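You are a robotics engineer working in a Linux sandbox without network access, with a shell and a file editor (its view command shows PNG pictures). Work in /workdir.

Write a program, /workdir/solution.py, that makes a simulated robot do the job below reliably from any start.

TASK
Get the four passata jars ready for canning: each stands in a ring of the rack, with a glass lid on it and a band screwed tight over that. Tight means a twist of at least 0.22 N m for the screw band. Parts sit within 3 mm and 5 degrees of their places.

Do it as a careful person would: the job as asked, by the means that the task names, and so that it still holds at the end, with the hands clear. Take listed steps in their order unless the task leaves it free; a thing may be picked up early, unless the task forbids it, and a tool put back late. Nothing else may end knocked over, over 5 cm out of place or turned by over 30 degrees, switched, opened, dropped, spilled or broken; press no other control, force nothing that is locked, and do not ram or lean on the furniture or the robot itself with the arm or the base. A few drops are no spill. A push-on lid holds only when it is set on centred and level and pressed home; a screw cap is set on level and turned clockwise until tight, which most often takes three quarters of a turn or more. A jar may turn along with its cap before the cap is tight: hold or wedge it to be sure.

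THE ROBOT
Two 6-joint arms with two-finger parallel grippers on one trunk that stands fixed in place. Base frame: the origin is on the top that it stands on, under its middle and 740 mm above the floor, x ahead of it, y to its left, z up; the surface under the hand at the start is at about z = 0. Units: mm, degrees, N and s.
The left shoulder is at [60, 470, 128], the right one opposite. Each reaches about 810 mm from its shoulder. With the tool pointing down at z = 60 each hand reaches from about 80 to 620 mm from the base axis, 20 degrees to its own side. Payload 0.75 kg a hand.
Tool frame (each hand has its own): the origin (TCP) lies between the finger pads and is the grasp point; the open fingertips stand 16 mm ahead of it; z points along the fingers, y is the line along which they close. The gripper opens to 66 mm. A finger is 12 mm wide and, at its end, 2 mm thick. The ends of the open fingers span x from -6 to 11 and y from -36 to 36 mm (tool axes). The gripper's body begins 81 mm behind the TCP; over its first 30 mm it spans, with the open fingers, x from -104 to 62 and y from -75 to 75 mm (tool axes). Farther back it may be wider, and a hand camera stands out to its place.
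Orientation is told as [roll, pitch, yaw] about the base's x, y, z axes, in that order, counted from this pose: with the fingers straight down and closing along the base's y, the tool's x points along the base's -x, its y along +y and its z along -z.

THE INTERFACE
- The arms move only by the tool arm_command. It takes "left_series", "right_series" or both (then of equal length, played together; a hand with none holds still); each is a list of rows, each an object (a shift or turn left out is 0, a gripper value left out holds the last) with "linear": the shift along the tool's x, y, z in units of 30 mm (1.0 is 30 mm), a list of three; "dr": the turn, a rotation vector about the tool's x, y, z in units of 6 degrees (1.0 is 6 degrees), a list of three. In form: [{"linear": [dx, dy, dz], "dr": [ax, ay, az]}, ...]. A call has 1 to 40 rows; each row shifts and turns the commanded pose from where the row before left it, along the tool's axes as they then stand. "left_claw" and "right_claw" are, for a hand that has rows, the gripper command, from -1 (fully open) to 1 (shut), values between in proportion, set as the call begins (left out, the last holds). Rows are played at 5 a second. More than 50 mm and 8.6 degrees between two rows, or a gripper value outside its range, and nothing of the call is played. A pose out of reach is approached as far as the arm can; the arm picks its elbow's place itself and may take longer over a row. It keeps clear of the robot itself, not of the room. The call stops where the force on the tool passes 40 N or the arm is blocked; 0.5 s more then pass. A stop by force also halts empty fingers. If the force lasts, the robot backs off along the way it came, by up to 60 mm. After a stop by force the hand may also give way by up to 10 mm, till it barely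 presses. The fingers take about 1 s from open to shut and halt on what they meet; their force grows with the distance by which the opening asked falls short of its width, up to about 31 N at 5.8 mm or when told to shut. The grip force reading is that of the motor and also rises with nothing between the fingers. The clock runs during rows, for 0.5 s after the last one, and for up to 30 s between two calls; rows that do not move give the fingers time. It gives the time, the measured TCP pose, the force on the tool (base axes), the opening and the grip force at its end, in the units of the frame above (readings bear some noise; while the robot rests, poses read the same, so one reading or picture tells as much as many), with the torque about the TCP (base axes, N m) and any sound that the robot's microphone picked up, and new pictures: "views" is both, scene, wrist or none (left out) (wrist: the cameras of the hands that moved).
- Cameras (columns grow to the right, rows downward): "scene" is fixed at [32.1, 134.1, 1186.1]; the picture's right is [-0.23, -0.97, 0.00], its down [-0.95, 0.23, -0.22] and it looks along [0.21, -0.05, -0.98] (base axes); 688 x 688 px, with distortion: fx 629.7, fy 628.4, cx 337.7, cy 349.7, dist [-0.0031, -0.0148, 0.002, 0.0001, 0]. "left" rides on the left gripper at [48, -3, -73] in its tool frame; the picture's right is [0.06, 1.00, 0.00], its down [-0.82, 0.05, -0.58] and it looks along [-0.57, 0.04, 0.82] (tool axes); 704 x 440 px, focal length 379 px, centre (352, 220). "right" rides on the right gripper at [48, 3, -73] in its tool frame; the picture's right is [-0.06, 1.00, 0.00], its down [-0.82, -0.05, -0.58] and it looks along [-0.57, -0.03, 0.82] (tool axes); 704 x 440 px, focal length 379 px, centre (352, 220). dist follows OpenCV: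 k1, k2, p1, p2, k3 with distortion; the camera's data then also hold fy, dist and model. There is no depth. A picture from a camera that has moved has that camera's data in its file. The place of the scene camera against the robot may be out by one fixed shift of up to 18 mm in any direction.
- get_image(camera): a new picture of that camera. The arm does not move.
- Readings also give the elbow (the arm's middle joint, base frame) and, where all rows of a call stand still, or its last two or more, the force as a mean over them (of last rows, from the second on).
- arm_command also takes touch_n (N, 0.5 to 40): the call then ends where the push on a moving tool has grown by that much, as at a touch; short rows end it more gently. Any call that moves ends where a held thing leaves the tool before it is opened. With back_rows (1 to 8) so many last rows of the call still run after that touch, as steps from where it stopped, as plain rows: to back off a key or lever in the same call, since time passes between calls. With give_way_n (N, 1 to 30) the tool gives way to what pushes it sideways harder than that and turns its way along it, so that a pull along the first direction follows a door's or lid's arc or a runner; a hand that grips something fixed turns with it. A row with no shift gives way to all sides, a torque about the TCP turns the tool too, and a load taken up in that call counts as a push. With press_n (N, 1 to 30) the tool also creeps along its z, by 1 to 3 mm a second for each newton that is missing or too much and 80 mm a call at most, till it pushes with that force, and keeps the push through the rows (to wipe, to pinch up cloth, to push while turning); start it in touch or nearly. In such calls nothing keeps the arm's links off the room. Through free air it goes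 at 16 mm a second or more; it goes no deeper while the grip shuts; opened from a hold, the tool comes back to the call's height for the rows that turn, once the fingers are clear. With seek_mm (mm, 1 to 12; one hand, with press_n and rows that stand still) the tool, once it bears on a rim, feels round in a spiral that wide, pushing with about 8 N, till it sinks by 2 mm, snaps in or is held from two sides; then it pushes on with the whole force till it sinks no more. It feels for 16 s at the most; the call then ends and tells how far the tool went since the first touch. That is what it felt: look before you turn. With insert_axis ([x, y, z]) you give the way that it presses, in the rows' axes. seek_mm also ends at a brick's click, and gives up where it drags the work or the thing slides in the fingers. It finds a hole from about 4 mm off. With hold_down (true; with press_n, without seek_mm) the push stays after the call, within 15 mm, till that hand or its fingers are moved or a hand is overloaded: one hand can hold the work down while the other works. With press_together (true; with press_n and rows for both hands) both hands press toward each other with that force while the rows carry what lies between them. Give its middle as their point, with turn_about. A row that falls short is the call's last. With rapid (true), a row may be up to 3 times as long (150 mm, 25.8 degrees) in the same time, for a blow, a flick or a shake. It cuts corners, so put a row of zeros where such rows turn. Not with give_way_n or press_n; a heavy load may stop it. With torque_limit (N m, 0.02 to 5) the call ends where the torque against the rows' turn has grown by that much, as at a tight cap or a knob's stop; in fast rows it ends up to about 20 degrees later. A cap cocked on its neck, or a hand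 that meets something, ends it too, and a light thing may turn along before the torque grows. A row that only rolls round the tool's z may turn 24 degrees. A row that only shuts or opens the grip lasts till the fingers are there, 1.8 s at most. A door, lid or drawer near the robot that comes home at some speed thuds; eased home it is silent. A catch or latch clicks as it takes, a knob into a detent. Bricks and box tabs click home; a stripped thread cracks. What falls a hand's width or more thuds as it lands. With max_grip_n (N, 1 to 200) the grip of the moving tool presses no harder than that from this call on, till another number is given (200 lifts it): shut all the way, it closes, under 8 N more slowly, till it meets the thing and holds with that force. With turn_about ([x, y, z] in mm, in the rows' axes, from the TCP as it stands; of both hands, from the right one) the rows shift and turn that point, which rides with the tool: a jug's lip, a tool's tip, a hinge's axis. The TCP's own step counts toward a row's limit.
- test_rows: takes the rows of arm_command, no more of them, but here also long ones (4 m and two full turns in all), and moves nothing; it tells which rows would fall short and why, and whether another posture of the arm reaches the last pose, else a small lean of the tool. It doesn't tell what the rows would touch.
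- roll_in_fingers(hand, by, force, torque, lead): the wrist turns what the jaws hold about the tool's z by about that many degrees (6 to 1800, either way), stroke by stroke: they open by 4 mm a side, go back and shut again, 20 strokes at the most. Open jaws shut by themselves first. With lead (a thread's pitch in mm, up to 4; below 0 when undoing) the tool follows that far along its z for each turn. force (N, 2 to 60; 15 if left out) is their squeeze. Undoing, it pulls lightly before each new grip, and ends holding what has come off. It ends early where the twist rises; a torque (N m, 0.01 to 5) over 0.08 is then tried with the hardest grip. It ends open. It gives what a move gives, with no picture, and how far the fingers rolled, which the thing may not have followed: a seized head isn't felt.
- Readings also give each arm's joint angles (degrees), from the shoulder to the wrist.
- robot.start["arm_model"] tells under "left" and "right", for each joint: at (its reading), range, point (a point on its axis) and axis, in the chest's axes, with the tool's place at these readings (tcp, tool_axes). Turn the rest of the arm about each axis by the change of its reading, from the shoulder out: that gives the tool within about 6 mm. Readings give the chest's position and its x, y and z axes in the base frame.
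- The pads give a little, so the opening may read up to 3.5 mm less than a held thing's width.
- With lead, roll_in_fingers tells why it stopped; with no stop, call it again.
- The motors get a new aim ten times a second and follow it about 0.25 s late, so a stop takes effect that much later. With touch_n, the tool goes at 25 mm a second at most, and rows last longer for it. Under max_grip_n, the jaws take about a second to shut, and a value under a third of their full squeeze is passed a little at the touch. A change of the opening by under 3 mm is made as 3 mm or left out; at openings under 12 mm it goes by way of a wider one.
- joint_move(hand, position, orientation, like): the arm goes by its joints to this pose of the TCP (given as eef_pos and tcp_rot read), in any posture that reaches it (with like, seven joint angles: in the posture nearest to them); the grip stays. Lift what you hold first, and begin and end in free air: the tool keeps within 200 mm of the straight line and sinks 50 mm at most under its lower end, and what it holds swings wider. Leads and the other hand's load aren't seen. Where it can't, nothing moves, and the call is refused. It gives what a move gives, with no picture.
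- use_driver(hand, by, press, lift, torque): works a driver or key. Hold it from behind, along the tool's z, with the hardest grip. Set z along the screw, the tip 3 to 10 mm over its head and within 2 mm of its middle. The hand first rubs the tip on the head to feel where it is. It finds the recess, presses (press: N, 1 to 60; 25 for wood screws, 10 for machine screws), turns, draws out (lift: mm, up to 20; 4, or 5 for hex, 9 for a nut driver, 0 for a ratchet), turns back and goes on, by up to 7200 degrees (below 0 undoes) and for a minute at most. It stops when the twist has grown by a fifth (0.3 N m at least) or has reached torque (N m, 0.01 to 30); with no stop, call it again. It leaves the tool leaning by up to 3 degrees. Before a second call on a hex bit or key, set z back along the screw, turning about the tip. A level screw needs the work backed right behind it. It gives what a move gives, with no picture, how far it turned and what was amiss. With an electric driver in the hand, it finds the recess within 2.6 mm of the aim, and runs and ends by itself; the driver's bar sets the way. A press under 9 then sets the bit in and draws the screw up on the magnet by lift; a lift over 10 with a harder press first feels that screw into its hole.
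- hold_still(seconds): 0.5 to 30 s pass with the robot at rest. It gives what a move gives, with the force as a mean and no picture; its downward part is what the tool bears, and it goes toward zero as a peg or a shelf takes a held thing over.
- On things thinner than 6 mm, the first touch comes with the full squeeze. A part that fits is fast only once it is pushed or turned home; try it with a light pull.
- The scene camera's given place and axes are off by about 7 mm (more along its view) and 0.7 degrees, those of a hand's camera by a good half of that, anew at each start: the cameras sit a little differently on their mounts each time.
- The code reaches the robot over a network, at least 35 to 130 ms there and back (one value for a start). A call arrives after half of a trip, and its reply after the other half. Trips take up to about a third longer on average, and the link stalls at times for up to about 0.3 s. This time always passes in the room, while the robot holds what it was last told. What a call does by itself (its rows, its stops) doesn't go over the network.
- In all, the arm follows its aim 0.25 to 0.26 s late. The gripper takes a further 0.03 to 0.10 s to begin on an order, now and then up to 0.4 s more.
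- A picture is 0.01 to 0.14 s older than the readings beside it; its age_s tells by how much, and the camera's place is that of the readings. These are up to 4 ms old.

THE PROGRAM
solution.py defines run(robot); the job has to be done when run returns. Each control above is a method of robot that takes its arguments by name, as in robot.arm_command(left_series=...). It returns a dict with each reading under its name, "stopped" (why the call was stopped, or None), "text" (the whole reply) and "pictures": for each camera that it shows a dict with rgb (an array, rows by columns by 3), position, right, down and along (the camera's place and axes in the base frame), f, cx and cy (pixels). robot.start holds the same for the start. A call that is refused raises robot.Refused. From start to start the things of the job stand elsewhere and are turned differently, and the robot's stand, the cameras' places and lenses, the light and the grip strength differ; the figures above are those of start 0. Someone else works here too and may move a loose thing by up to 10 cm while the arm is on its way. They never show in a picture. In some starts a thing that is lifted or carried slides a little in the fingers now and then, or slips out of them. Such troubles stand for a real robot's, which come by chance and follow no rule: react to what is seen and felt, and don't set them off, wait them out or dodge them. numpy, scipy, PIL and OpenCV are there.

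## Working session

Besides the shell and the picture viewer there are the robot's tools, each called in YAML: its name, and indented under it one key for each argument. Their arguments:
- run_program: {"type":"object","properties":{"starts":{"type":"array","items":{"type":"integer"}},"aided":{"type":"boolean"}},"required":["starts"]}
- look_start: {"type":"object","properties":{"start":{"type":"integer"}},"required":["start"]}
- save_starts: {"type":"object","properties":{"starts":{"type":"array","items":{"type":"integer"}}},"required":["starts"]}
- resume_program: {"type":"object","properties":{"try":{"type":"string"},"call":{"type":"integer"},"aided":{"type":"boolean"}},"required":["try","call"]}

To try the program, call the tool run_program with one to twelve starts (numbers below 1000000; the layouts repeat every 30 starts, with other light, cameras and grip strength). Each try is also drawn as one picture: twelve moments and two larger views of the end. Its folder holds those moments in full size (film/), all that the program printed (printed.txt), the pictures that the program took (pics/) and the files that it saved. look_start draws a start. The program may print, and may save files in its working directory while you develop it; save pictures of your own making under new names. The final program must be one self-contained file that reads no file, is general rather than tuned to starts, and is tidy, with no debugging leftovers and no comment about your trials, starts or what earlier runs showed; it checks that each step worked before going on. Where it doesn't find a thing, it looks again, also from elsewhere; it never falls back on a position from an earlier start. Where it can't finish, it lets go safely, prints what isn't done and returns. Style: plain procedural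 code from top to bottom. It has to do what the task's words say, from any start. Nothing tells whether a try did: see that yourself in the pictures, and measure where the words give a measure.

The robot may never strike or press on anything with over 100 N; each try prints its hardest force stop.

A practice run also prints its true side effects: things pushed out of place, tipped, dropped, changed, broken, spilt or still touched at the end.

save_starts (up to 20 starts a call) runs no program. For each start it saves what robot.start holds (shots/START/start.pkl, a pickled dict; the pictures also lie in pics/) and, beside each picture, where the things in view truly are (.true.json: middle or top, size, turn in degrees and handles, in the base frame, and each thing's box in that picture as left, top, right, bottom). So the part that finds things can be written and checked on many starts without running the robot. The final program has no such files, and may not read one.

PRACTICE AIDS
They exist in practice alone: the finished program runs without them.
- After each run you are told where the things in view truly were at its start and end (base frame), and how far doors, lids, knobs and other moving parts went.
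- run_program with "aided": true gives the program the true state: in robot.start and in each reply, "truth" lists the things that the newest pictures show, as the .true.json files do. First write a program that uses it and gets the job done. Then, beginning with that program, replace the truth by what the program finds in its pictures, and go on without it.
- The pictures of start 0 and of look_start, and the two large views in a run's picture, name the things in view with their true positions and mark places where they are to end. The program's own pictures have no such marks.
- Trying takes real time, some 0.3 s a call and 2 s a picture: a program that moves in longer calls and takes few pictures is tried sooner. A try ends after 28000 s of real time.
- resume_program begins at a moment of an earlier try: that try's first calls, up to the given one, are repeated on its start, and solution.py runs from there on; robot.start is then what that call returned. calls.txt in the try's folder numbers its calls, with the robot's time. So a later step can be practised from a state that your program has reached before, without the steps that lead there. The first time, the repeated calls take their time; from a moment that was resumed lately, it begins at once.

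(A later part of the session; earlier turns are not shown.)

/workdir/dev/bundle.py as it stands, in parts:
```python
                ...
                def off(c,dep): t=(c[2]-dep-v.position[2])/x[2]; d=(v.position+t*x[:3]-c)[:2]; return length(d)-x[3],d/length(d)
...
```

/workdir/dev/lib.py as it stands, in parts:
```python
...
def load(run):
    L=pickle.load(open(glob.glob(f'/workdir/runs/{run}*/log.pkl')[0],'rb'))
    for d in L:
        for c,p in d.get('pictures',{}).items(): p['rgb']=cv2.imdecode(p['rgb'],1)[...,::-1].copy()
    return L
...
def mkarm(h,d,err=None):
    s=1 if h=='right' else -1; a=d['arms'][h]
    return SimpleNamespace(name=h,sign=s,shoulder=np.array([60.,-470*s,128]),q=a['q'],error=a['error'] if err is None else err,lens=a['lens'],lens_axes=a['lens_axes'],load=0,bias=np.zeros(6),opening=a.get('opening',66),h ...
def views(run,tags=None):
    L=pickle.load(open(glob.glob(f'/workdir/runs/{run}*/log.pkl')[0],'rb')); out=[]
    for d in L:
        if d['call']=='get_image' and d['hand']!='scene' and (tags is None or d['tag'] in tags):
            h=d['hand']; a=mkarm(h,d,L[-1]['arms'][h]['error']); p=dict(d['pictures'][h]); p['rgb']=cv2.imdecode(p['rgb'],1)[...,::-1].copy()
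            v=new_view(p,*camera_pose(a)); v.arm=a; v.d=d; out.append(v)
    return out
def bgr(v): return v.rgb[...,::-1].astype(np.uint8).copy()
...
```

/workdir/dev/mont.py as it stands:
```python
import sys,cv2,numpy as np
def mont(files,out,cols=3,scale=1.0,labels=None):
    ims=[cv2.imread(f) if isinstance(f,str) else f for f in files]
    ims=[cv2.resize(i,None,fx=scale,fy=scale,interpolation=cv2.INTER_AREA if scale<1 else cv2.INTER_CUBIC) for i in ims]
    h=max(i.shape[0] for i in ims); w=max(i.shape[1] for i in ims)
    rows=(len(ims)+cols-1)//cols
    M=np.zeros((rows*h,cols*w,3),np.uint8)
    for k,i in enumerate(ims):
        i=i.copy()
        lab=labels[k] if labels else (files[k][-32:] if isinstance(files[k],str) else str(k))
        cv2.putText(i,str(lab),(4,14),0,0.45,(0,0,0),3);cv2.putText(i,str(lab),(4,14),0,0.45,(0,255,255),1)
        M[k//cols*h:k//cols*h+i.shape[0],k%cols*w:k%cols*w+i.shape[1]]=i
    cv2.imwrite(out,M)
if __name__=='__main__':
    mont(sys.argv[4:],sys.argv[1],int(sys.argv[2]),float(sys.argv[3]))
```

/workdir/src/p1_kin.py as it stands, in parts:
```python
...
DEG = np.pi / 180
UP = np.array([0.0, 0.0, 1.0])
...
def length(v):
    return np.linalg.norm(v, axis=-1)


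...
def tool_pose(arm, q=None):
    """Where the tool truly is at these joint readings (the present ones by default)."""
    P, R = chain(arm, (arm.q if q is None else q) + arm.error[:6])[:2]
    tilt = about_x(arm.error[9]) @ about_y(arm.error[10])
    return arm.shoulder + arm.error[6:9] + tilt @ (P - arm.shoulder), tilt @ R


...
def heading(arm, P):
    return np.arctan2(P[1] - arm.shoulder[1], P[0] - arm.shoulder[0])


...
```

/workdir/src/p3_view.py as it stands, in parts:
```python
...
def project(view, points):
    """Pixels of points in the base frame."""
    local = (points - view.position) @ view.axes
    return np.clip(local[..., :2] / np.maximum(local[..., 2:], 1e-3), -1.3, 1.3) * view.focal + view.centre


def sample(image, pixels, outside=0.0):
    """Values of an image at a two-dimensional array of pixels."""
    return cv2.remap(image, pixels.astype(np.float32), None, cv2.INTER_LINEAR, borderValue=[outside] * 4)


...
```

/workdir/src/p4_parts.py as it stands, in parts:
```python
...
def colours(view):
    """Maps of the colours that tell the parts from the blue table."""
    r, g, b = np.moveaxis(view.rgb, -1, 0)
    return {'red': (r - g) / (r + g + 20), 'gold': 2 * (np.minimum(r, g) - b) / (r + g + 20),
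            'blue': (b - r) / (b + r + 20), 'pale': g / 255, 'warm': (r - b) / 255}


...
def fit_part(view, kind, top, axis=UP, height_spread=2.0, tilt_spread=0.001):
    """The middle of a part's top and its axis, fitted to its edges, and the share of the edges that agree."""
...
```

View /workdir/runs/019_start9/film.png

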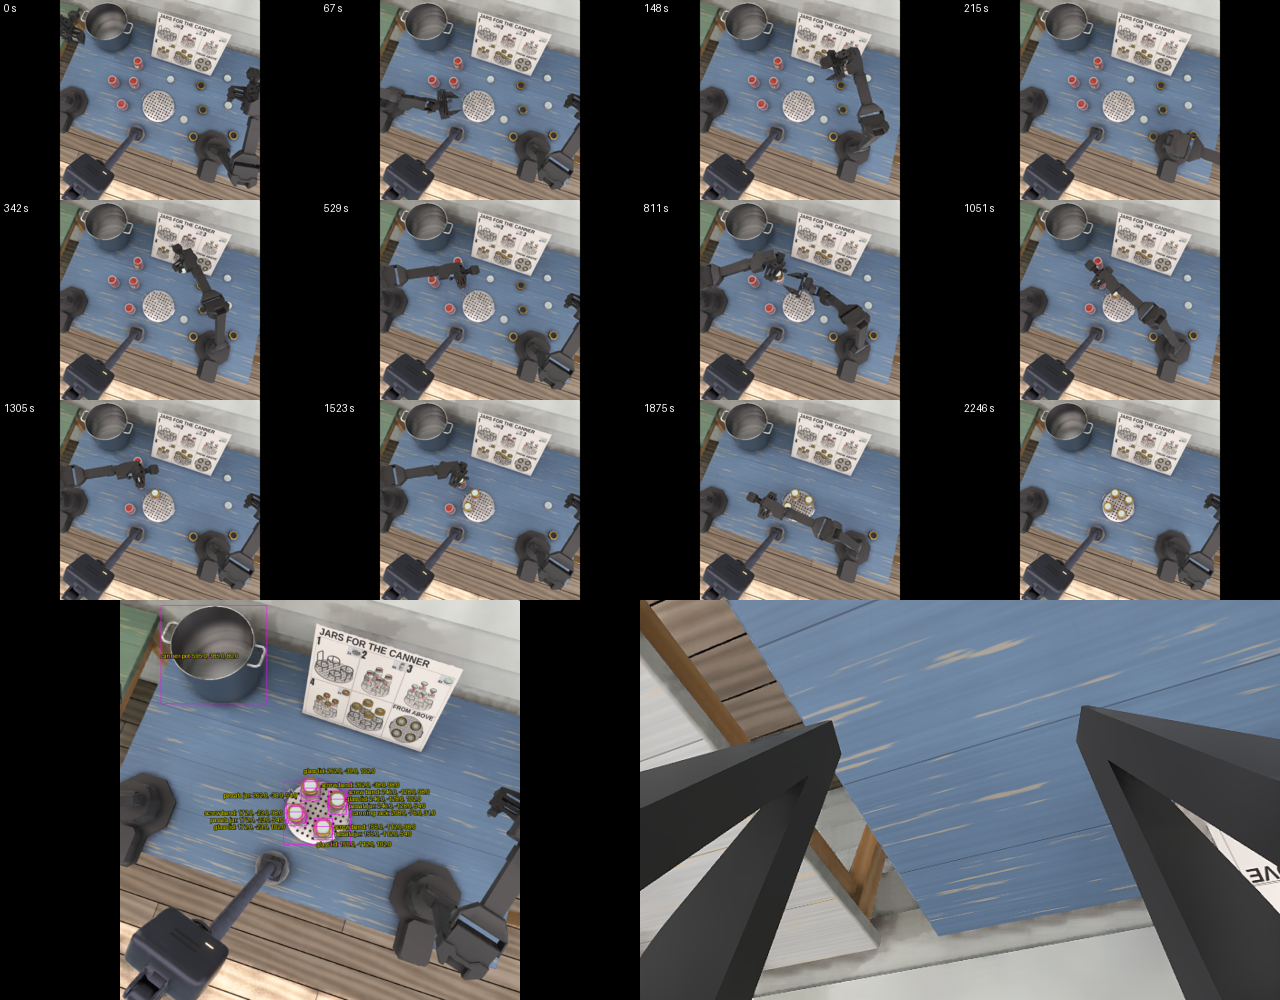

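```bash
cd /workdir; cat > /tmp/a.py <<'EOF'
import sys; sys.path.insert(0,'/workdir/dev')
from lib import *
L=pickle.load(open(glob.glob('/workdir/runs/019*/log.pkl')[0],'rb'))
print(L[-3].keys()); print([t for t in L[1018].get('truth',[])][:3])
print('--- reach')
for d in L[138:150]:
    h=d['hand']; print(d['n'],d['call'],h,d['stack'][:6],(d['arms'][h]['q']/DEG).round(1),'goal',(d.get('goal',np.zeros(1))/DEG).round(1))
print('--- slip')
for d in L[749:758]:
    h=d['hand']; print(d['n'],d['call'],h,d.get('time'),d.get(h+'_eef_pos'),d.get(h+'_finger_gap'),'goal z',tool_pose(mkarm(h,d),d['goal'])[0][2].round() if 'goal' in d else '')
print(L[755]['text'])
print('--- twist')
for d in L:
    if 'twist_tight' in d['stack']:
        h=d['hand']; o='left' if h=='right' else 'right'
        print(d['n'],h,'goal %.2f q %.2f bias %.2f'%(d['goal'][5]/DEG,d['q'][5]/DEG,d['arms'][h]['bias'][5]/DEG),'lag %.2f'%((d['goal'][5]-d['arms'][h]['bias'][5]-d['q'][5])/DEG),d[h+'_ft_torque'],d[h+'_contact_force'],'holder',d[o+'_ft_torque'],d[o+'_contact_force'],d[o+'_tcp_rot'])
print('--- free')
for h in('left','right'):
    X=np.array([((d['goal'][5]-d['arms'][h]['bias'][5]-d['q'][5])/DEG,-np.dot(d[h+'_ft_torque'],tool_pose(mkarm(h,d),d['q'])[1][:,2]),d['lead'][5],d['dq'][5]/DEG) for d in L if 'goal' in d and d['hand']==h and not {'twist_tight','screw_down'}&set(d['stack'])])
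    c=np.polyfit(X[:,0],X[:,1],1); print(h,len(X),'slope',c,'res',(X[:,1]-np.polyval(c,X[:,0])).std(),'tau pct',np.percentile(X[:,1],[0,2,10,50,90,98,100]))
    for s in(-1,1): m=(X[:,2]*s>.9)&(abs(X[:,3])>1); print('  lead',s,np.percentile(X[m,1],[0,10,50,90,100]))
EOF
python3 /tmp/a.py | cut -c1-260
```

```text
dict_keys(['stopped', 'text', 'time', 'left_eef_pos', 'left_tcp_rot', 'left_contact_force', 'left_mean force', 'left_ft_torque', 'left_finger_gap', 'left_finger_force', 'left_joint angles', 'left_elbow', 'right_eef_pos', 'right_tcp_rot', 'right_contact_force',
[{'name': 'canning rack', 'centre': [208.0, -76.0, 31.0], 'size': [212.0, 204.0, 63.0], 'yaw': 80.0, 'tilt': 0, 'foot_top_z': [0.0, 63.0]}, {'name': 'passata jar', 'centre': [155.0, -112.0, 54.0], 'size': [56.0, 56.0, 95.0], 'yaw': -125.0, 'tilt': 0, 'foot_top
--- reach
138 arm_command right ['play', 'follow', 'follow', 'move', 'travel', 'go_to'] [49.5 31.1 81.8 -6.1 60.1 19.7] goal [74.3 36.4 47.4 -2.1 88.6 -6.8]
139 get_image right ['hand_view', 'look_past', '<genexpr>', 'put_on', 'advance', 'g'] [74.4 36.4 47.3 -2.  88.3 -7. ] goal [0.]
140 arm_command right ['play', 'follow', 'follow', 'move', 'lower', 'g'] [74.4 36.4 47.3 -2.  88.3 -7. ] goal [83.6 39.4 43.8 -3.3 89.3  2.4]
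141 arm_command right ['play', 'follow', 'follow', 'move', 'step_to', 'lower'] [83.5 39.4 43.7 -3.4 89.6  2.2] goal [83.6 38.9 48.4 -3.3 85.3  2.4]
142 get_image right ['hand_view', 'lower', 'g', 'put_on', 'advance', 'g'] [83.6 39.2 48.5 -3.3 85.1  2.6] goal [0.]
143 arm_command left ['set_fingers', 'empty_hand', 'recover', 'run', 'run', '<module>'] [ 13.3 -24.  103.7   2.3  99.5   0.2] goal [0.]
144 arm_command right ['set_fingers', 'empty_hand', 'recover', 'run', 'run', '<module>'] [83.6 39.2 48.5 -3.3 85.1  2.6] goal [0.]
145 arm_command right ['play', 'follow', 'follow', 'move', 'travel', 'go_to'] [83.6 39.2 48.5 -3.3 85.1  2.6] goal [39.3 36.9 62.6 -4.  83.8 -6.6]
146 get_image right ['hand_view', 'look_past', 'put_on_table', 'put_back', 'empty_hand', 'recover'] [39.2 36.6 62.8 -4.  83.7 -6.7] goal [0.]
147 arm_command right ['play', 'follow', 'follow', 'move', 'lower', 'g'] [39.2 36.6 62.8 -4.  83.7 -6.7] goal [48.7 28.2 78.2 -3.5 66.   2.7]
148 arm_command right ['play', 'follow', 'follow', 'move', 'step_to', 'lower'] [48.6 28.4 78.4 -3.4 66.   2.4] goal [48.7 29.4 80.  -3.5 63.   2.7]
149 get_image right ['hand_view', 'lower', 'g', 'put_on_table', 'put_back', 'empty_hand'] [48.7 29.5 79.5 -3.5 63.4  2.8] goal [0.]
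--- slip
749 arm_command left 1624.4 [314.0, 69.1, 104.0] 65.8 goal z 102.0
750 arm_command left 1625.8 [313.6, 70.5, 100.3] 65.8 goal z 102.0
751 arm_command left 1627.1 [312.1, 71.1, 100.2] 65.8 goal z 102.0
752 arm_command left 1629.5 [312.1, 71.4, 100.3] 52.6 goal z 
753 joint_move right 1632.8 [431.4, -553.0, 610.3] 65.7 goal z 
754 arm_command right 1639.4 [232.1, -51.6, 192.3] 65.7 goal z 194.0
755 arm_command left 1643.4 [313.2, 70.5, 204.5] 0.0 goal z 265.0
756 arm_command right 1644.6 [232.5, -51.8, 192.5] 65.7 goal z 
757 arm_command right 1651.2 [431.8, -547.1, 610.9] 65.7 goal z 608.0
time: 1643.4
left_eef_pos: [313.2, 70.5, 204.5]
left_tcp_rot: [-2.1, -0.8, 80.7]
left_contact_force: [0.4, -0.4, -0.2]
left_ft_torque: [0.02, 0.07, 0.01]
left_finger_gap: 0.0
left_finger_force: 23.2
left_joint angles: [58.5, 22.8, 0.0, 62.9, -2.1, 93.5, 139.1]
left_elbow: [148.9, 324.1, 382.1]
right_eef_pos: [232.5, -51.8, 192.5]
right_tcp_rot: [173.3, -85.2, -104.5]
right_contact_force: [-0.1, 0.2, 0.1]
right_ft_torque: [-0.02, 0.03, 0.02]
right_finger_gap: 65.7
right_finger_force: 0.1
right_joint angles: [66.6, 4.5, 0.0, 140.9, -2.5, -60.1, 2.0]
right_elbow: [93.0, -393.9, 423.0]
left joints allow a turn about the tool's z of: [310.0, -30.0]
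chest position: [0.0, 0.1, 128.1]
chest axes: [[1.0, 0.0, 0.0], [0.0, 1.0, 0.0], [0.0, 0.0, 1.0]]
stopped in row 15 (left hand): the held thing left the tool; the commanded pose is now the measured one
--- twist
373 left goal -122.41 q -135.20 bias -0.27 lag 13.07 [-0.11, -0.07, 0.2] [-1.6, 0.0, -3.4] holder [-0.09, 0.08, -0.09] [0.0, 0.7, 0.9] [171.7, -86.3, -78.4]
374 left goal -122.41 q -133.91 bias -0.27 lag 11.78 [-0.08, -0.1, 0.09] [-1.9, 0.9, -3.9] holder [-0.05, 0.07, -0.02] [0.1, 0.7, 1.1] [172.2, -86.3, -78.9]
375 left goal -122.41 q -129.85 bias -0.27 lag 7.72 [0.06, 0.0, 0.15] [0.2, 0.9, -2.4] holder [-0.02, 0.07, -0.09] [0.1, -0.9, 0.1] [173.8, -86.3, -80.5]
376 left goal -122.41 q -126.21 bias -0.27 lag 4.07 [-0.1, -0.18, 0.31] [-1.6, 0.1, -4.7] holder [-0.1, 0.11, -0.23] [0.0, 2.0, -0.1] [174.1, -86.3, -80.9]
377 left goal -122.41 q -124.70 bias -0.27 lag 2.57 [-0.18, -0.16, 0.26] [-0.5, -0.1, -5.2] holder [-0.01, 0.13, -0.23] [-0.2, 0.9, -0.9] [174.4, -86.3, -81.3]
378 left goal -122.41 q -123.49 bias -0.27 lag 1.36 [0.15, 0.2, 0.52] [1.4, -1.4, -2.1] holder [-0.07, -0.13, -0.49] [-1.0, -0.6, 0.7] [174.3, -86.3, -81.3]
562 left goal -120.92 q -135.60 bias -0.51 lag 15.18 [0.04, 0.13, 0.29] [0.5, -1.4, -3.8] holder [-0.02, -0.18, -0.28] [-0.1, 1.3, 0.3] [177.1, -84.1, -116.3]
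563 left goal -120.92 q -134.15 bias -0.51 lag 13.74 [-0.02, 0.11, 0.33] [0.9, -0.8, -4.4] holder [-0.02, -0.13, -0.23] [-0.5, 0.9, 0.6] [177.0, -84.1, -116.2]
564 left goal -120.92 q -132.23 bias -0.51 lag 11.81 [-0.01, -0.05, 0.15] [-0.9, -0.5, -4.6] holder [-0.04, -0.03, -0.12] [0.2, 1.0, -0.4] [176.7, -84.2, -115.9]
565 left goal -120.92 q -128.53 bias -0.51 lag 8.11 [0.01, 0.01, 0.17] [0.1, -1.1, -3.6] holder [-0.09, 0.01, -0.14] [-0.1, 1.2, -0.5] [177.2, -84.3, -116.3]
566 left goal -120.92 q -127.03 bias -0.51 lag 6.61 [0.03, 0.05, 0.15] [-0.1, -0.6, -3.7] holder [-0.05, -0.08, -0.11] [0.6, -0.2, 0.3] [177.0, -84.3, -116.1]
567 left goal -120.92 q -123.51 bias -0.51 lag 3.09 [-0.02, -0.02, 0.32] [0.4, -0.2, -4.7] holder [-0.06, 0.04, -0.29] [0.1, 1.2, -0.6] [176.4, -84.3, -115.7]
568 left goal -120.92 q -122.20 bias -0.51 lag 1.79 [-0.04, -0.01, 0.48] [0.3, -1.2, -5.1] holder [-0.1, 0.0, -0.44] [-0.7, 1.7, 0.2] [176.5, -84.3, -115.8]
791 left goal -132.06 q -135.73 bias 0.07 lag 3.59 [0.03, 0.06, 0.31] [-0.3, -2.2, -1.3] holder [-0.09, -0.06, -0.27] [-0.6, 0.1, 0.5] [-172.7, -85.2, -118.6]
792 left goal -132.06 q -134.44 bias 0.07 lag 2.31 [0.04, 0.14, 0.25] [0.7, -1.4, -1.3] holder [-0.05, -0.11, -0.25] [-0.7, -0.3, -0.2] [-172.8, -85.1, -118.5]
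793 left goal -132.06 q -133.00 bias 0.07 lag 0.87 [0.01, 0.26, 0.45] [2.9, -4.2, 3.2] holder [0.09, -0.26, -0.43] [0.1, -0.5, 0.3] [-172.4, -85.2, -118.9]
954 left goal -130.43 q -135.45 bias -0.11 lag 5.13 [0.05, 0.14, 0.24] [0.2, -0.6, -2.9] holder [-0.17, -0.14, -0.15] [-0.6, 0.9, -0.2] [-178.6, -84.8, -93.9]
955 left goal -130.43 q -134.08 bias -0.11 lag 3.77 [0.03, 0.15, 0.21] [0.1, -2.1, -3.6] holder [-0.16, -0.15, -0.18] [0.2, 1.1, 0.2] [-178.5, -84.8, -93.9]
956 left goal -130.43 q -132.83 bias -0.11 lag 2.52 [0.01, 0.15, 0.42] [0.5, -0.7, -3.4] holder [-0.12, -0.19, -0.37] [-0.2, 0.9, -0.4] [-178.5, -84.8, -93.9]
957 left goal -130.43 q -131.43 bias -0.11 lag 1.11 [-0.05, 0.14, 0.43] [-0.1, -1.6, -3.7] holder [-0.16, -0.21, -0.42] [0.4, 0.5, -0.7] [-179.3, -84.8, -93.3]
--- free
left 231 slope [-0.  0.] res 0.026637130213632433 tau pct [-0.06 -0.05 -0.03  0.    0.03  0.06  0.13]
  lead -1 [-0.02 -0.02  0.01  0.05  0.06]
  lead 1 [-0.05 -0.02 -0.    0.03  0.06]
right 320 slope [-0. -0.] res 0.024367016916725857 tau pct [-0.06 -0.05 -0.03 -0.    0.03  0.05  0.07]
  lead -1 [-0.05 -0.04 -0.01  0.03  0.06]
  lead 1 [-0.05 -0.03 -0.    0.03  0.06]
```

```bash
cd /workdir; cat > /tmp/a.py <<'EOF'
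import sys; sys.path.insert(0,'/workdir/dev')
from lib import *
V=views('019'); ims=[]
for v in V:
    if 'lower' in v.d['stack'] and v.arm.name=='right' and v.d['arms']['right']['held']=='lid' or v.d['n']==139:
        P,R=tool_pose(v.arm); lean=np.arcsin(R[:,2]@np.r_[np.cos(heading(v.arm,P)),np.sin(heading(v.arm,P)),0])
        out=[]
        for slide in(0,5,10):
            f=fit_part(v,'lid',P+R@[0,0,3.5]-slide*UP,UP,5.0,4*DEG); out.append(((R.T@(f.top-P)).round(1),(f.axis[:2]/DEG).round(1),round(f.share,2)))
        print(v.d['n'],P.round(),*out)
        if v.d['n'] in(139,142,149,261): ims.append(bgr(v))
cv2.imwrite('/tmp/m.png',np.vstack([np.hstack(ims[:2]),np.hstack((ims+ims)[2:4])]))
EOF
python3 /tmp/a.py | sed 's/array//g; s/np.float64//g' | cut -c1-260
```

```text
139 [212.  58. 171.] (([-0.2, -0.2,  3.3]), ([-0.4, -0.6]), (0.99)) (([-0.2, -0.2,  3.4]), ([-0.4, -0.7]), (0.99)) (([0.4, 0.2, 3.1]), ([-0.4, 16.2]), (0.33))
142 [130.  83. 138.] (([ 6.2, -0.2,  0.9]), ([ -0.8, -11. ]), (0.71)) (([6.2, 0.5, 0.8]), ([ -2.9, -10.4]), (0.74)) (([ 4.7, -0.2,  4.2]), ([0.1, 6. ]), (0.4))
149 [402. -95.  66.] (([-0.2, -0.2,  3.3]), ([-0. ,  0.2]), (1.0)) (([-0.2, -0.2,  3.3]), ([-0. ,  0.1]), (1.0)) (([ 0.4, -0.6,  3.3]), ([14.6,  8.1]), (0.36))
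171 [131.  84. 141.] (([ 8. , -0.3,  0.7]), ([ -0.4, -13.5]), (0.65)) (([ 8.1, -0.3,  0.7]), ([ -0.6, -13.7]), (0.69)) (([ 6. , -0.2,  5.4]), ([-1.6,  2.7]), (0.39))
178 [404. -95.  67.] (([ 0.5, -0.2,  3.7]), ([-0.2,  0.1]), (1.0)) (([ 0.5, -0.2,  3.7]), ([-0.2,  0.1]), (1.0)) (([-0.5, -0.2,  8.6]), ([12.7, -0.1]), (0.51))
202 [131.  84. 141.] (([ 7.4, -0.2,  0.9]), ([ -0.7, -10.5]), (0.69)) (([ 7.5, -0.2,  0.7]), ([ -0.5, -10.5]), (0.72)) (([ 6.2, -0.3,  3. ]), ([-0.4,  7.6]), (0.42))
209 [404. -90.  66.] (([ 1.2, -0.1,  3.4]), ([-0.1,  0.2]), (1.0)) (([ 1.2, -0.1,  3.4]), ([-0.1,  0.2]), (1.0)) (([ 1.8, -0.5,  3.2]), ([14.2,  8.6]), (0.38))
256 [312.  68. 141.] (([-1.4, -0.2,  3.9]), ([-0.2,  0.3]), (0.78)) (([ 3.2, -3.5,  0.9]), ([19.6, -0.1]), (0.31)) (([9.6, 3.3, 9.4]), ([-17.7, -10.4]), (0.44))
267 [312.  68. 142.] (([-1.4, -0.2,  4. ]), ([-0.1, -0.1]), (0.76)) (([ 0.3, -1.9,  5.8]), ([15.9, -1.1]), (0.36)) (([11.1, -0.4, 10.9]), ([ -9.7, -24.5]), (0.42))
278 [311.  67. 141.] (([-1.9, -0.2,  5.1]), ([0.2, 0.5]), (0.76)) (([ 3.3, -3.8,  1.2]), ([20.6,  0.2]), (0.31)) (([ 8.5,  3.2, 11.5]), ([-17.5, -10.6]), (0.44))
462 [308.  72. 143.] (([-0.2, -0.2,  6.1]), ([ 0.2, -0.2]), (0.75)) (([-0.2, -0.2,  6.2]), ([ 0.2, -0.3]), (0.75)) (([10.2, -2.3, 13.3]), ([ -0. , -22.3]), (0.46))
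661 [309.  70. 140.] (([-1.2, -0.2,  6.1]), ([0.1, 0.1]), (0.79)) (([-1.2, -0.2,  6.1]), ([0.1, 0. ]), (0.79)) (([ 8.8,  2.9, 11.8]), ([-15.2,  -9.6]), (0.46))
671 [307.  69. 146.] (([-1.9, -0.2,  6.3]), ([-0., -0.]), (0.81)) (([-2. , -0.2,  6.3]), ([-0.1, -0. ]), (0.81)) (([10. , -2.5, 12. ]), ([  0.1, -23.3]), (0.51))
855 [130.  85. 141.] (([ 0.1, -0.2,  3.8]), ([ 0.1, -0. ]), (0.75)) (([ 9. , -0.3,  0.3]), ([ -0.2, -16.5]), (0.67)) (([ 6.7, -0.4,  5.1]), ([-0.1,  0.1]), (0.4))
```

View /tmp/m.png

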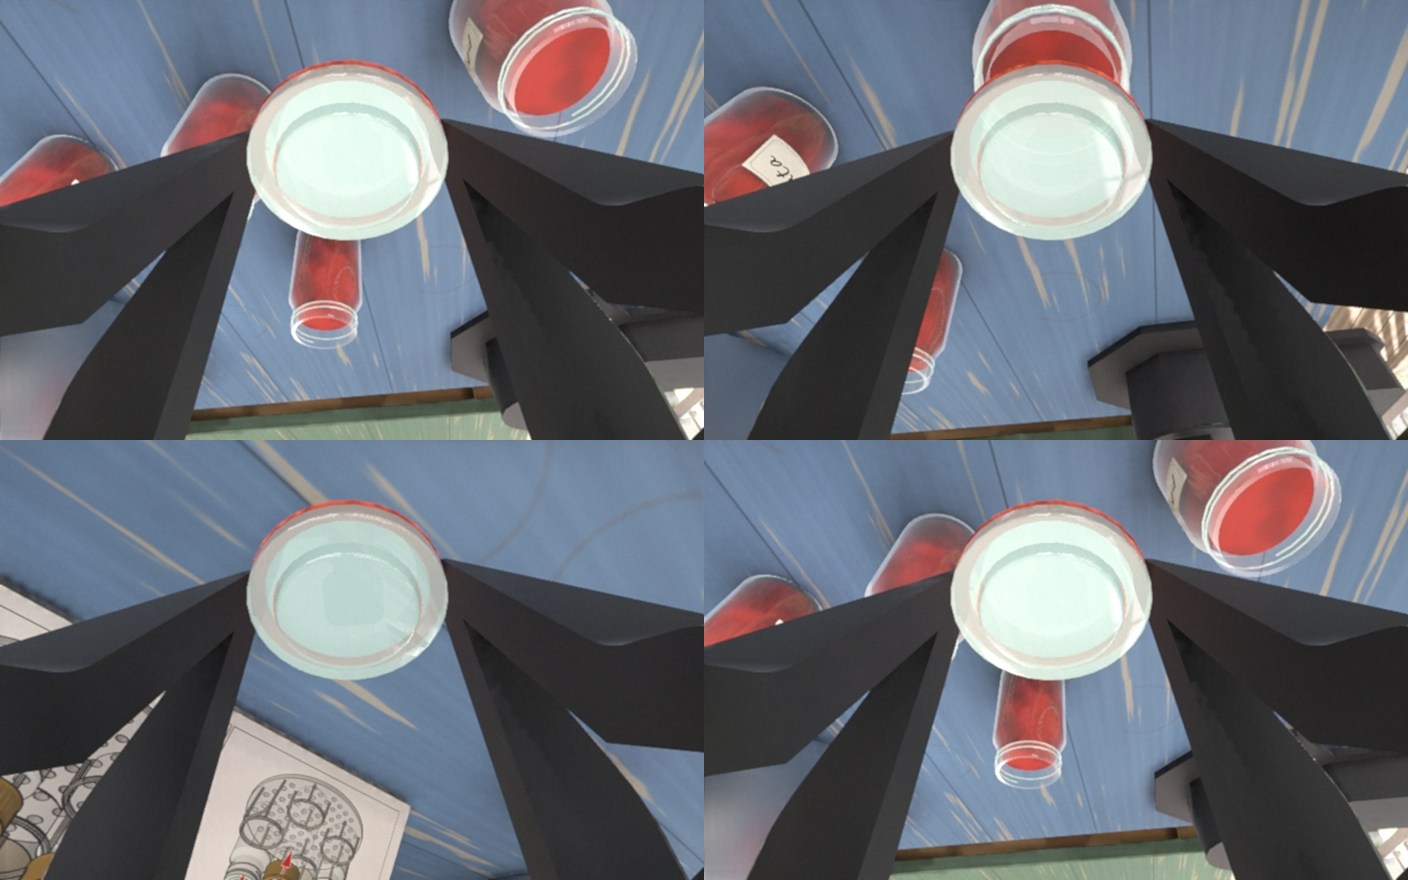

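```bash
cd /workdir; cat dev/bundle.py; cat > /tmp/a.py <<'EOF'
import sys; sys.path.insert(0,'/workdir/dev')
from lib import *
import lib
rows=[]
for run in('019','018','017_start11','017_start15','017_start22','017_start24'):
  for v in views(run):
    P,R=tool_pose(v.arm)
    if v.d.get('kind')=='lid': top=v.d['place']; tag='m%d'%(top[2]>50)
    elif v.d['arms'][v.arm.name]['held']=='lid' and 'look_past' in v.d['stack']: top=P+R@[0,0,3.5]; tag='held'
    else: continue
    f=fit_part(v,'lid',top,UP,5.,3*DEG)
    if f.share<.9: continue
    col=colours(v); toward=np.cross(f.axis,np.cross(v.position-f.top,f.axis)); toward/=length(toward)
    el=np.arcsin((v.position-f.top)@f.axis/length(v.position-f.top))/DEG
    out=[]
    for b in(0,20,35,45,55):
        r=[]
        for a in(np.array([b-2,b,b+2,-b-2,-b,2-b])*DEG):
            o=np.cos(a)*toward+np.sin(a)*np.cross(f.axis,toward); off=np.arange(19,27,.05)
            pr=cv2.GaussianBlur(sample(col['red'],project(v,(f.top-8*f.axis+o*off[:,None])[None]),np.nan),(31,1),6)[0]
            d=pr[16:]-pr[:-16]; r.append((off[8+np.nanargmax(d)],np.nanmax(d)))
        out.append(np.median(r,axis=0))
    rows.append((tag,round(el),round(length(v.position-f.top)),np.array(out)[:,0],np.array(out)[:,1]))
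for r in sorted(rows,key=lambda r:r[:3])[::2]: print(*r)
EOF
python3 /tmp/a.py | cut -c1-160
```

```text
import sys; sys.path.insert(0,'/workdir/dev')
from polar import *
D=pickle.load(open('/workdir/dev/parts.pkl','rb'))
for v in D: v.rgb=v.rgb.astype('f4')
SIZES['lid'].edges=[(22.0,7.5,(0,48),'red',-1),(22.0,0.5,(85,180),'pale',-1)]
SIZES['band'].edges=[(18.5,0.0,(0,75),'gold',1),(25.5,0.3,(115,180),'gold',-1),(26.2,2.0,(0,60),'gold',-1)]
def evaluate(k):
    G={}
    for v in D:
        if v.d['kind']==k:
            held='held' in v.d['tag']; v.f=fit_part(v,k,v.f.top,UP,3,3*DEG if held else .001)
            if v.f.share>.6: G.setdefault((v.run,v.d['part']),[]).append(v)
    return G
for k in SIZES:
  for it in range(2):
    G=evaluate(k); E=SIZES[k].edges; n=len(E)
    # linear bundle: unknown constants + part position + view shift
    H=np.zeros((2*n,2*n)); b=np.zeros(2*n); res=[[] for _ in E]
    for g in G.values():
        g=[v for v in g if 'held' not in v.d['tag']]
        if len(g)<4: continue
        c0=np.mean([v.f.top for v in g],0); rows=[]; rhs=[]; m=2*n+3+3*len(g)
        for j,v in enumerate(g):
            e=edge_points(v,colours(v),k,v.f.top,UP,1.0); e=e[e[:,5]>0]
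            for x in e:
                a=[i for i,ed in enumerate(E) if abs(ed[0]-x[3])+abs(ed[1]-x[4])<1e-6][0]
                def off(c,dep): t=(c[2]-dep-v.position[2])/x[2]; d=(v.position+t*x[:3]-c)[:2]; return length(d)-x[3],d/length(d)
                o1,_=off(v.f.top,x[4]); res[a].append(o1)
                if abs(o1)>.5: continue
                o,u=off(c0,x[4]); dz=u@x[:2]/x[2]; r=np.zeros(m); J=np.r_[-u,dz]
                r[2*a]=-1; r[2*a+1]=-dz; r[2*n:2*n+3]=J; r[2*n+3+3*j:2*n+6+3*j]=J; rows.append(r/.25); rhs.append(-o/.25)
            for i in range(3): r=np.zeros(m); r[2*n+3+3*j+i]=1/.35; rows.append(r); rhs.append(0)
        r=np.zeros(m); r[2*n+2]=1/1.0; rows.append(r); rhs.append(SIZES[k].height-c0[2])
        A=np.array(rows); N=A.T@A; y=A.T@rhs; s=slice(0,2*n); t=slice(2*n,None); K=N[s,t]@np.linalg.inv(N[t,t])
        H+=N[s,s]-K@N[t,s]; b+=y[s]-K@y[t]
    d=np.linalg.solve(H,b); sd=np.sqrt(np.diag(np.linalg.inv(H)))
    SIZES[k].edges=[(round(e[0]+d[2*i],2),round(e[1]+d[2*i+1],2),*e[2:]) for i,e in enumerate(E)]
  print(k,[(float(e[0]),float(e[1])) for e in SIZES[k].edges],sd,'res',['%.2f/%.2f'%(np.median(r),np.percentile(np.abs(r),90)) for r in res])
  G=evaluate(k); out={'look':[],'open':[],'tilt':[],'z':[]}
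  for g in G.values():
    R=tool_pose(g[0].arm)[1]; out['z'].append(g[0].f.top[2]-SIZES[k].height)
    o=[v for v in g if v.d['tag']=='open']; h=[v for v in g if v.d['tag']=='held']
    if o: out['look'].append(R.T@(g[0].f.top-o[0].f.top))
    if o and h:
        rel=lambda v:tool_pose(v.arm)[1].T@(v.f.top-tool_pose(v.arm)[0]); out['open'].append(rel(h[0])-rel(o[0]))
    if h: out['tilt'].append(np.r_[(R.T@h[0].f.axis)[:2]/DEG,(tool_pose(h[0].arm)[1].T@(h[0].f.top-tool_pose(h[0].arm)[0]))[1]])
  for a,x in out.items(): print('   ',a,np.round(np.median(x,0),2),np.round(1.48*np.median(abs(np.array(x)-np.median(x,0)),0),2),np.round(np.max(np.abs(x),0),1))
held 44 86 [23.25 23.15 23.05 22.9  22.58] [0.26 0.23 0.21 0.18 0.13]
held 44 86 [23.25 23.18 23.08 22.95 22.58] [0.25 0.23 0.2  0.17 0.11]
held 45 88 [23.25 23.2  23.05 22.88 22.55] [0.24 0.23 0.2  0.14 0.12]
held 52 86 [23.1  23.05 22.93 22.68 22.55] [0.2  0.19 0.15 0.14 0.11]
held 53 85 [23.05 23.03 22.93 22.7  22.7 ] [0.2  0.18 0.15 0.15 0.14]
held 53 85 [23.05 23.03 22.93 22.73 22.65] [0.2  0.18 0.15 0.16 0.14]
m0 49 101 [23.2  23.15 23.03 22.95 22.78] [0.21 0.19 0.16 0.13 0.09]
m0 52 89 [23.15 23.1  22.98 22.88 22.73] [0.2  0.2  0.15 0.12 0.09]
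m0 52 133 [23.15 23.05 22.95 22.85 22.7 ] [0.15 0.14 0.12 0.1  0.09]
m0 54 173 [23.   22.95 22.88 22.78 22.7 ] [0.12 0.1  0.09 0.1  0.08]
m0 54 182 [22.95 22.9  22.8  22.73 22.55] [0.1  0.09 0.07 0.07 0.04]
m0 55 98 [22.95 22.88 22.85 22.75 22.6 ] [0.16 0.14 0.12 0.08 0.05]
m0 55 178 [22.75 22.7  22.58 22.4  22.35] [0.08 0.09 0.08 0.06 0.06]
m0 55 183 [22.7  22.7  22.48 22.48 22.35] [0.07 0.07 0.05 0.06 0.04]
m0 56 93 [23.   23.   22.9  22.75 22.65] [0.21 0.2  0.17 0.13 0.09]
m0 56 100 [23.   22.95 22.88 22.8  22.7 ] [0.14 0.15 0.12 0.1  0.07]
m0 56 177 [22.8  22.75 22.65 22.5  22.45] [0.07 0.07 0.06 0.06 0.06]
m0 56 179 [22.85 22.78 22.65 22.55 22.45] [0.08 0.07 0.07 0.05 0.04]
m0 56 179 [22.8  22.75 22.63 22.45 22.3 ] [0.1  0.07 0.07 0.06 0.06]
m0 56 182 [22.65 22.6  22.48 22.4  22.25] [0.08 0.08 0.05 0.05 0.04]
m0 57 94 [22.95 22.95 22.73 22.63 22.58] [0.17 0.16 0.13 0.12 0.09]
m0 57 100 [22.95 22.9  22.85 22.75 22.63] [0.17 0.15 0.13 0.09 0.04]
m0 59 114 [22.95 22.95 22.88 22.78 22.63] [0.14 0.13 0.11 0.1  0.08]
m0 60 122 [22.9  22.88 22.8  22.73 22.65] [0.14 0.12 0.09 0.07 0.06]
m0 60 131 [22.85 22.8  22.75 22.68 22.55] [0.1  0.1  0.11 0.09 0.05]
m0 61 119 [23.   22.95 22.85 22.68 22.6 ] [0.17 0.15 0.12 0.1  0.08]
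m0 61 129 [22.85 22.8  22.75 22.65 22.55] [0.13 0.13 0.09 0.07 0.05]
m0 62 105 [22.9  22.85 22.68 22.63 22.55] [0.15 0.13 0.12 0.11 0.05]
m0 62 119 [22.85 22.8  22.63 22.55 22.55] [0.11 0.11 0.11 0.09 0.08]
m0 64 144 [22.8  22.8  22.73 22.68 22.53] [0.08 0.1  0.08 0.08 0.05]
m0 66 133 [22.85 22.75 22.58 22.55 22.53] [0.1  0.11 0.09 0.08 0.06]
m0 66 149 [22.9  22.83 22.7  22.63 22.58] [0.1  0.11 0.08 0.07 0.07]
m0 66 152 [22.55 22.5  22.45 22.4  22.35] [0.07 0.07 0.05 0.05 0.04]
m0 66 155 [22.6  22.55 22.38 22.33 21.  ] [0.07 0.07 0.05 0.06 0.04]
m0 67 150 [22.6  22.63 22.5  22.43 22.4 ] [0.08 0.08 0.08 0.07 0.05]
m0 67 153 [22.35 22.4  22.4  22.4  22.4 ] [0.05 0.06 0.05 0.05 0.05]
m0 68 151 [22.45 22.48 22.5  22.5  22.4 ] [0.08 0.08 0.07 0.07 0.05]
m1 47 176 [23.25 23.23 23.08 22.98 22.9 ] [0.15 0.13 0.13 0.11 0.1 ]
m1 52 129 [23.15 23.1  22.98 23.03 22.75] [0.17 0.18 0.14 0.15 0.12]
m1 53 134 [23.1  23.03 22.95 22.95 22.73] [0.16 0.16 0.13 0.13 0.1 ]
m1 60 131 [22.85 22.83 22.8  22.75 22.5 ] [0.12 0.13 0.12 0.14 0.1 ]
```

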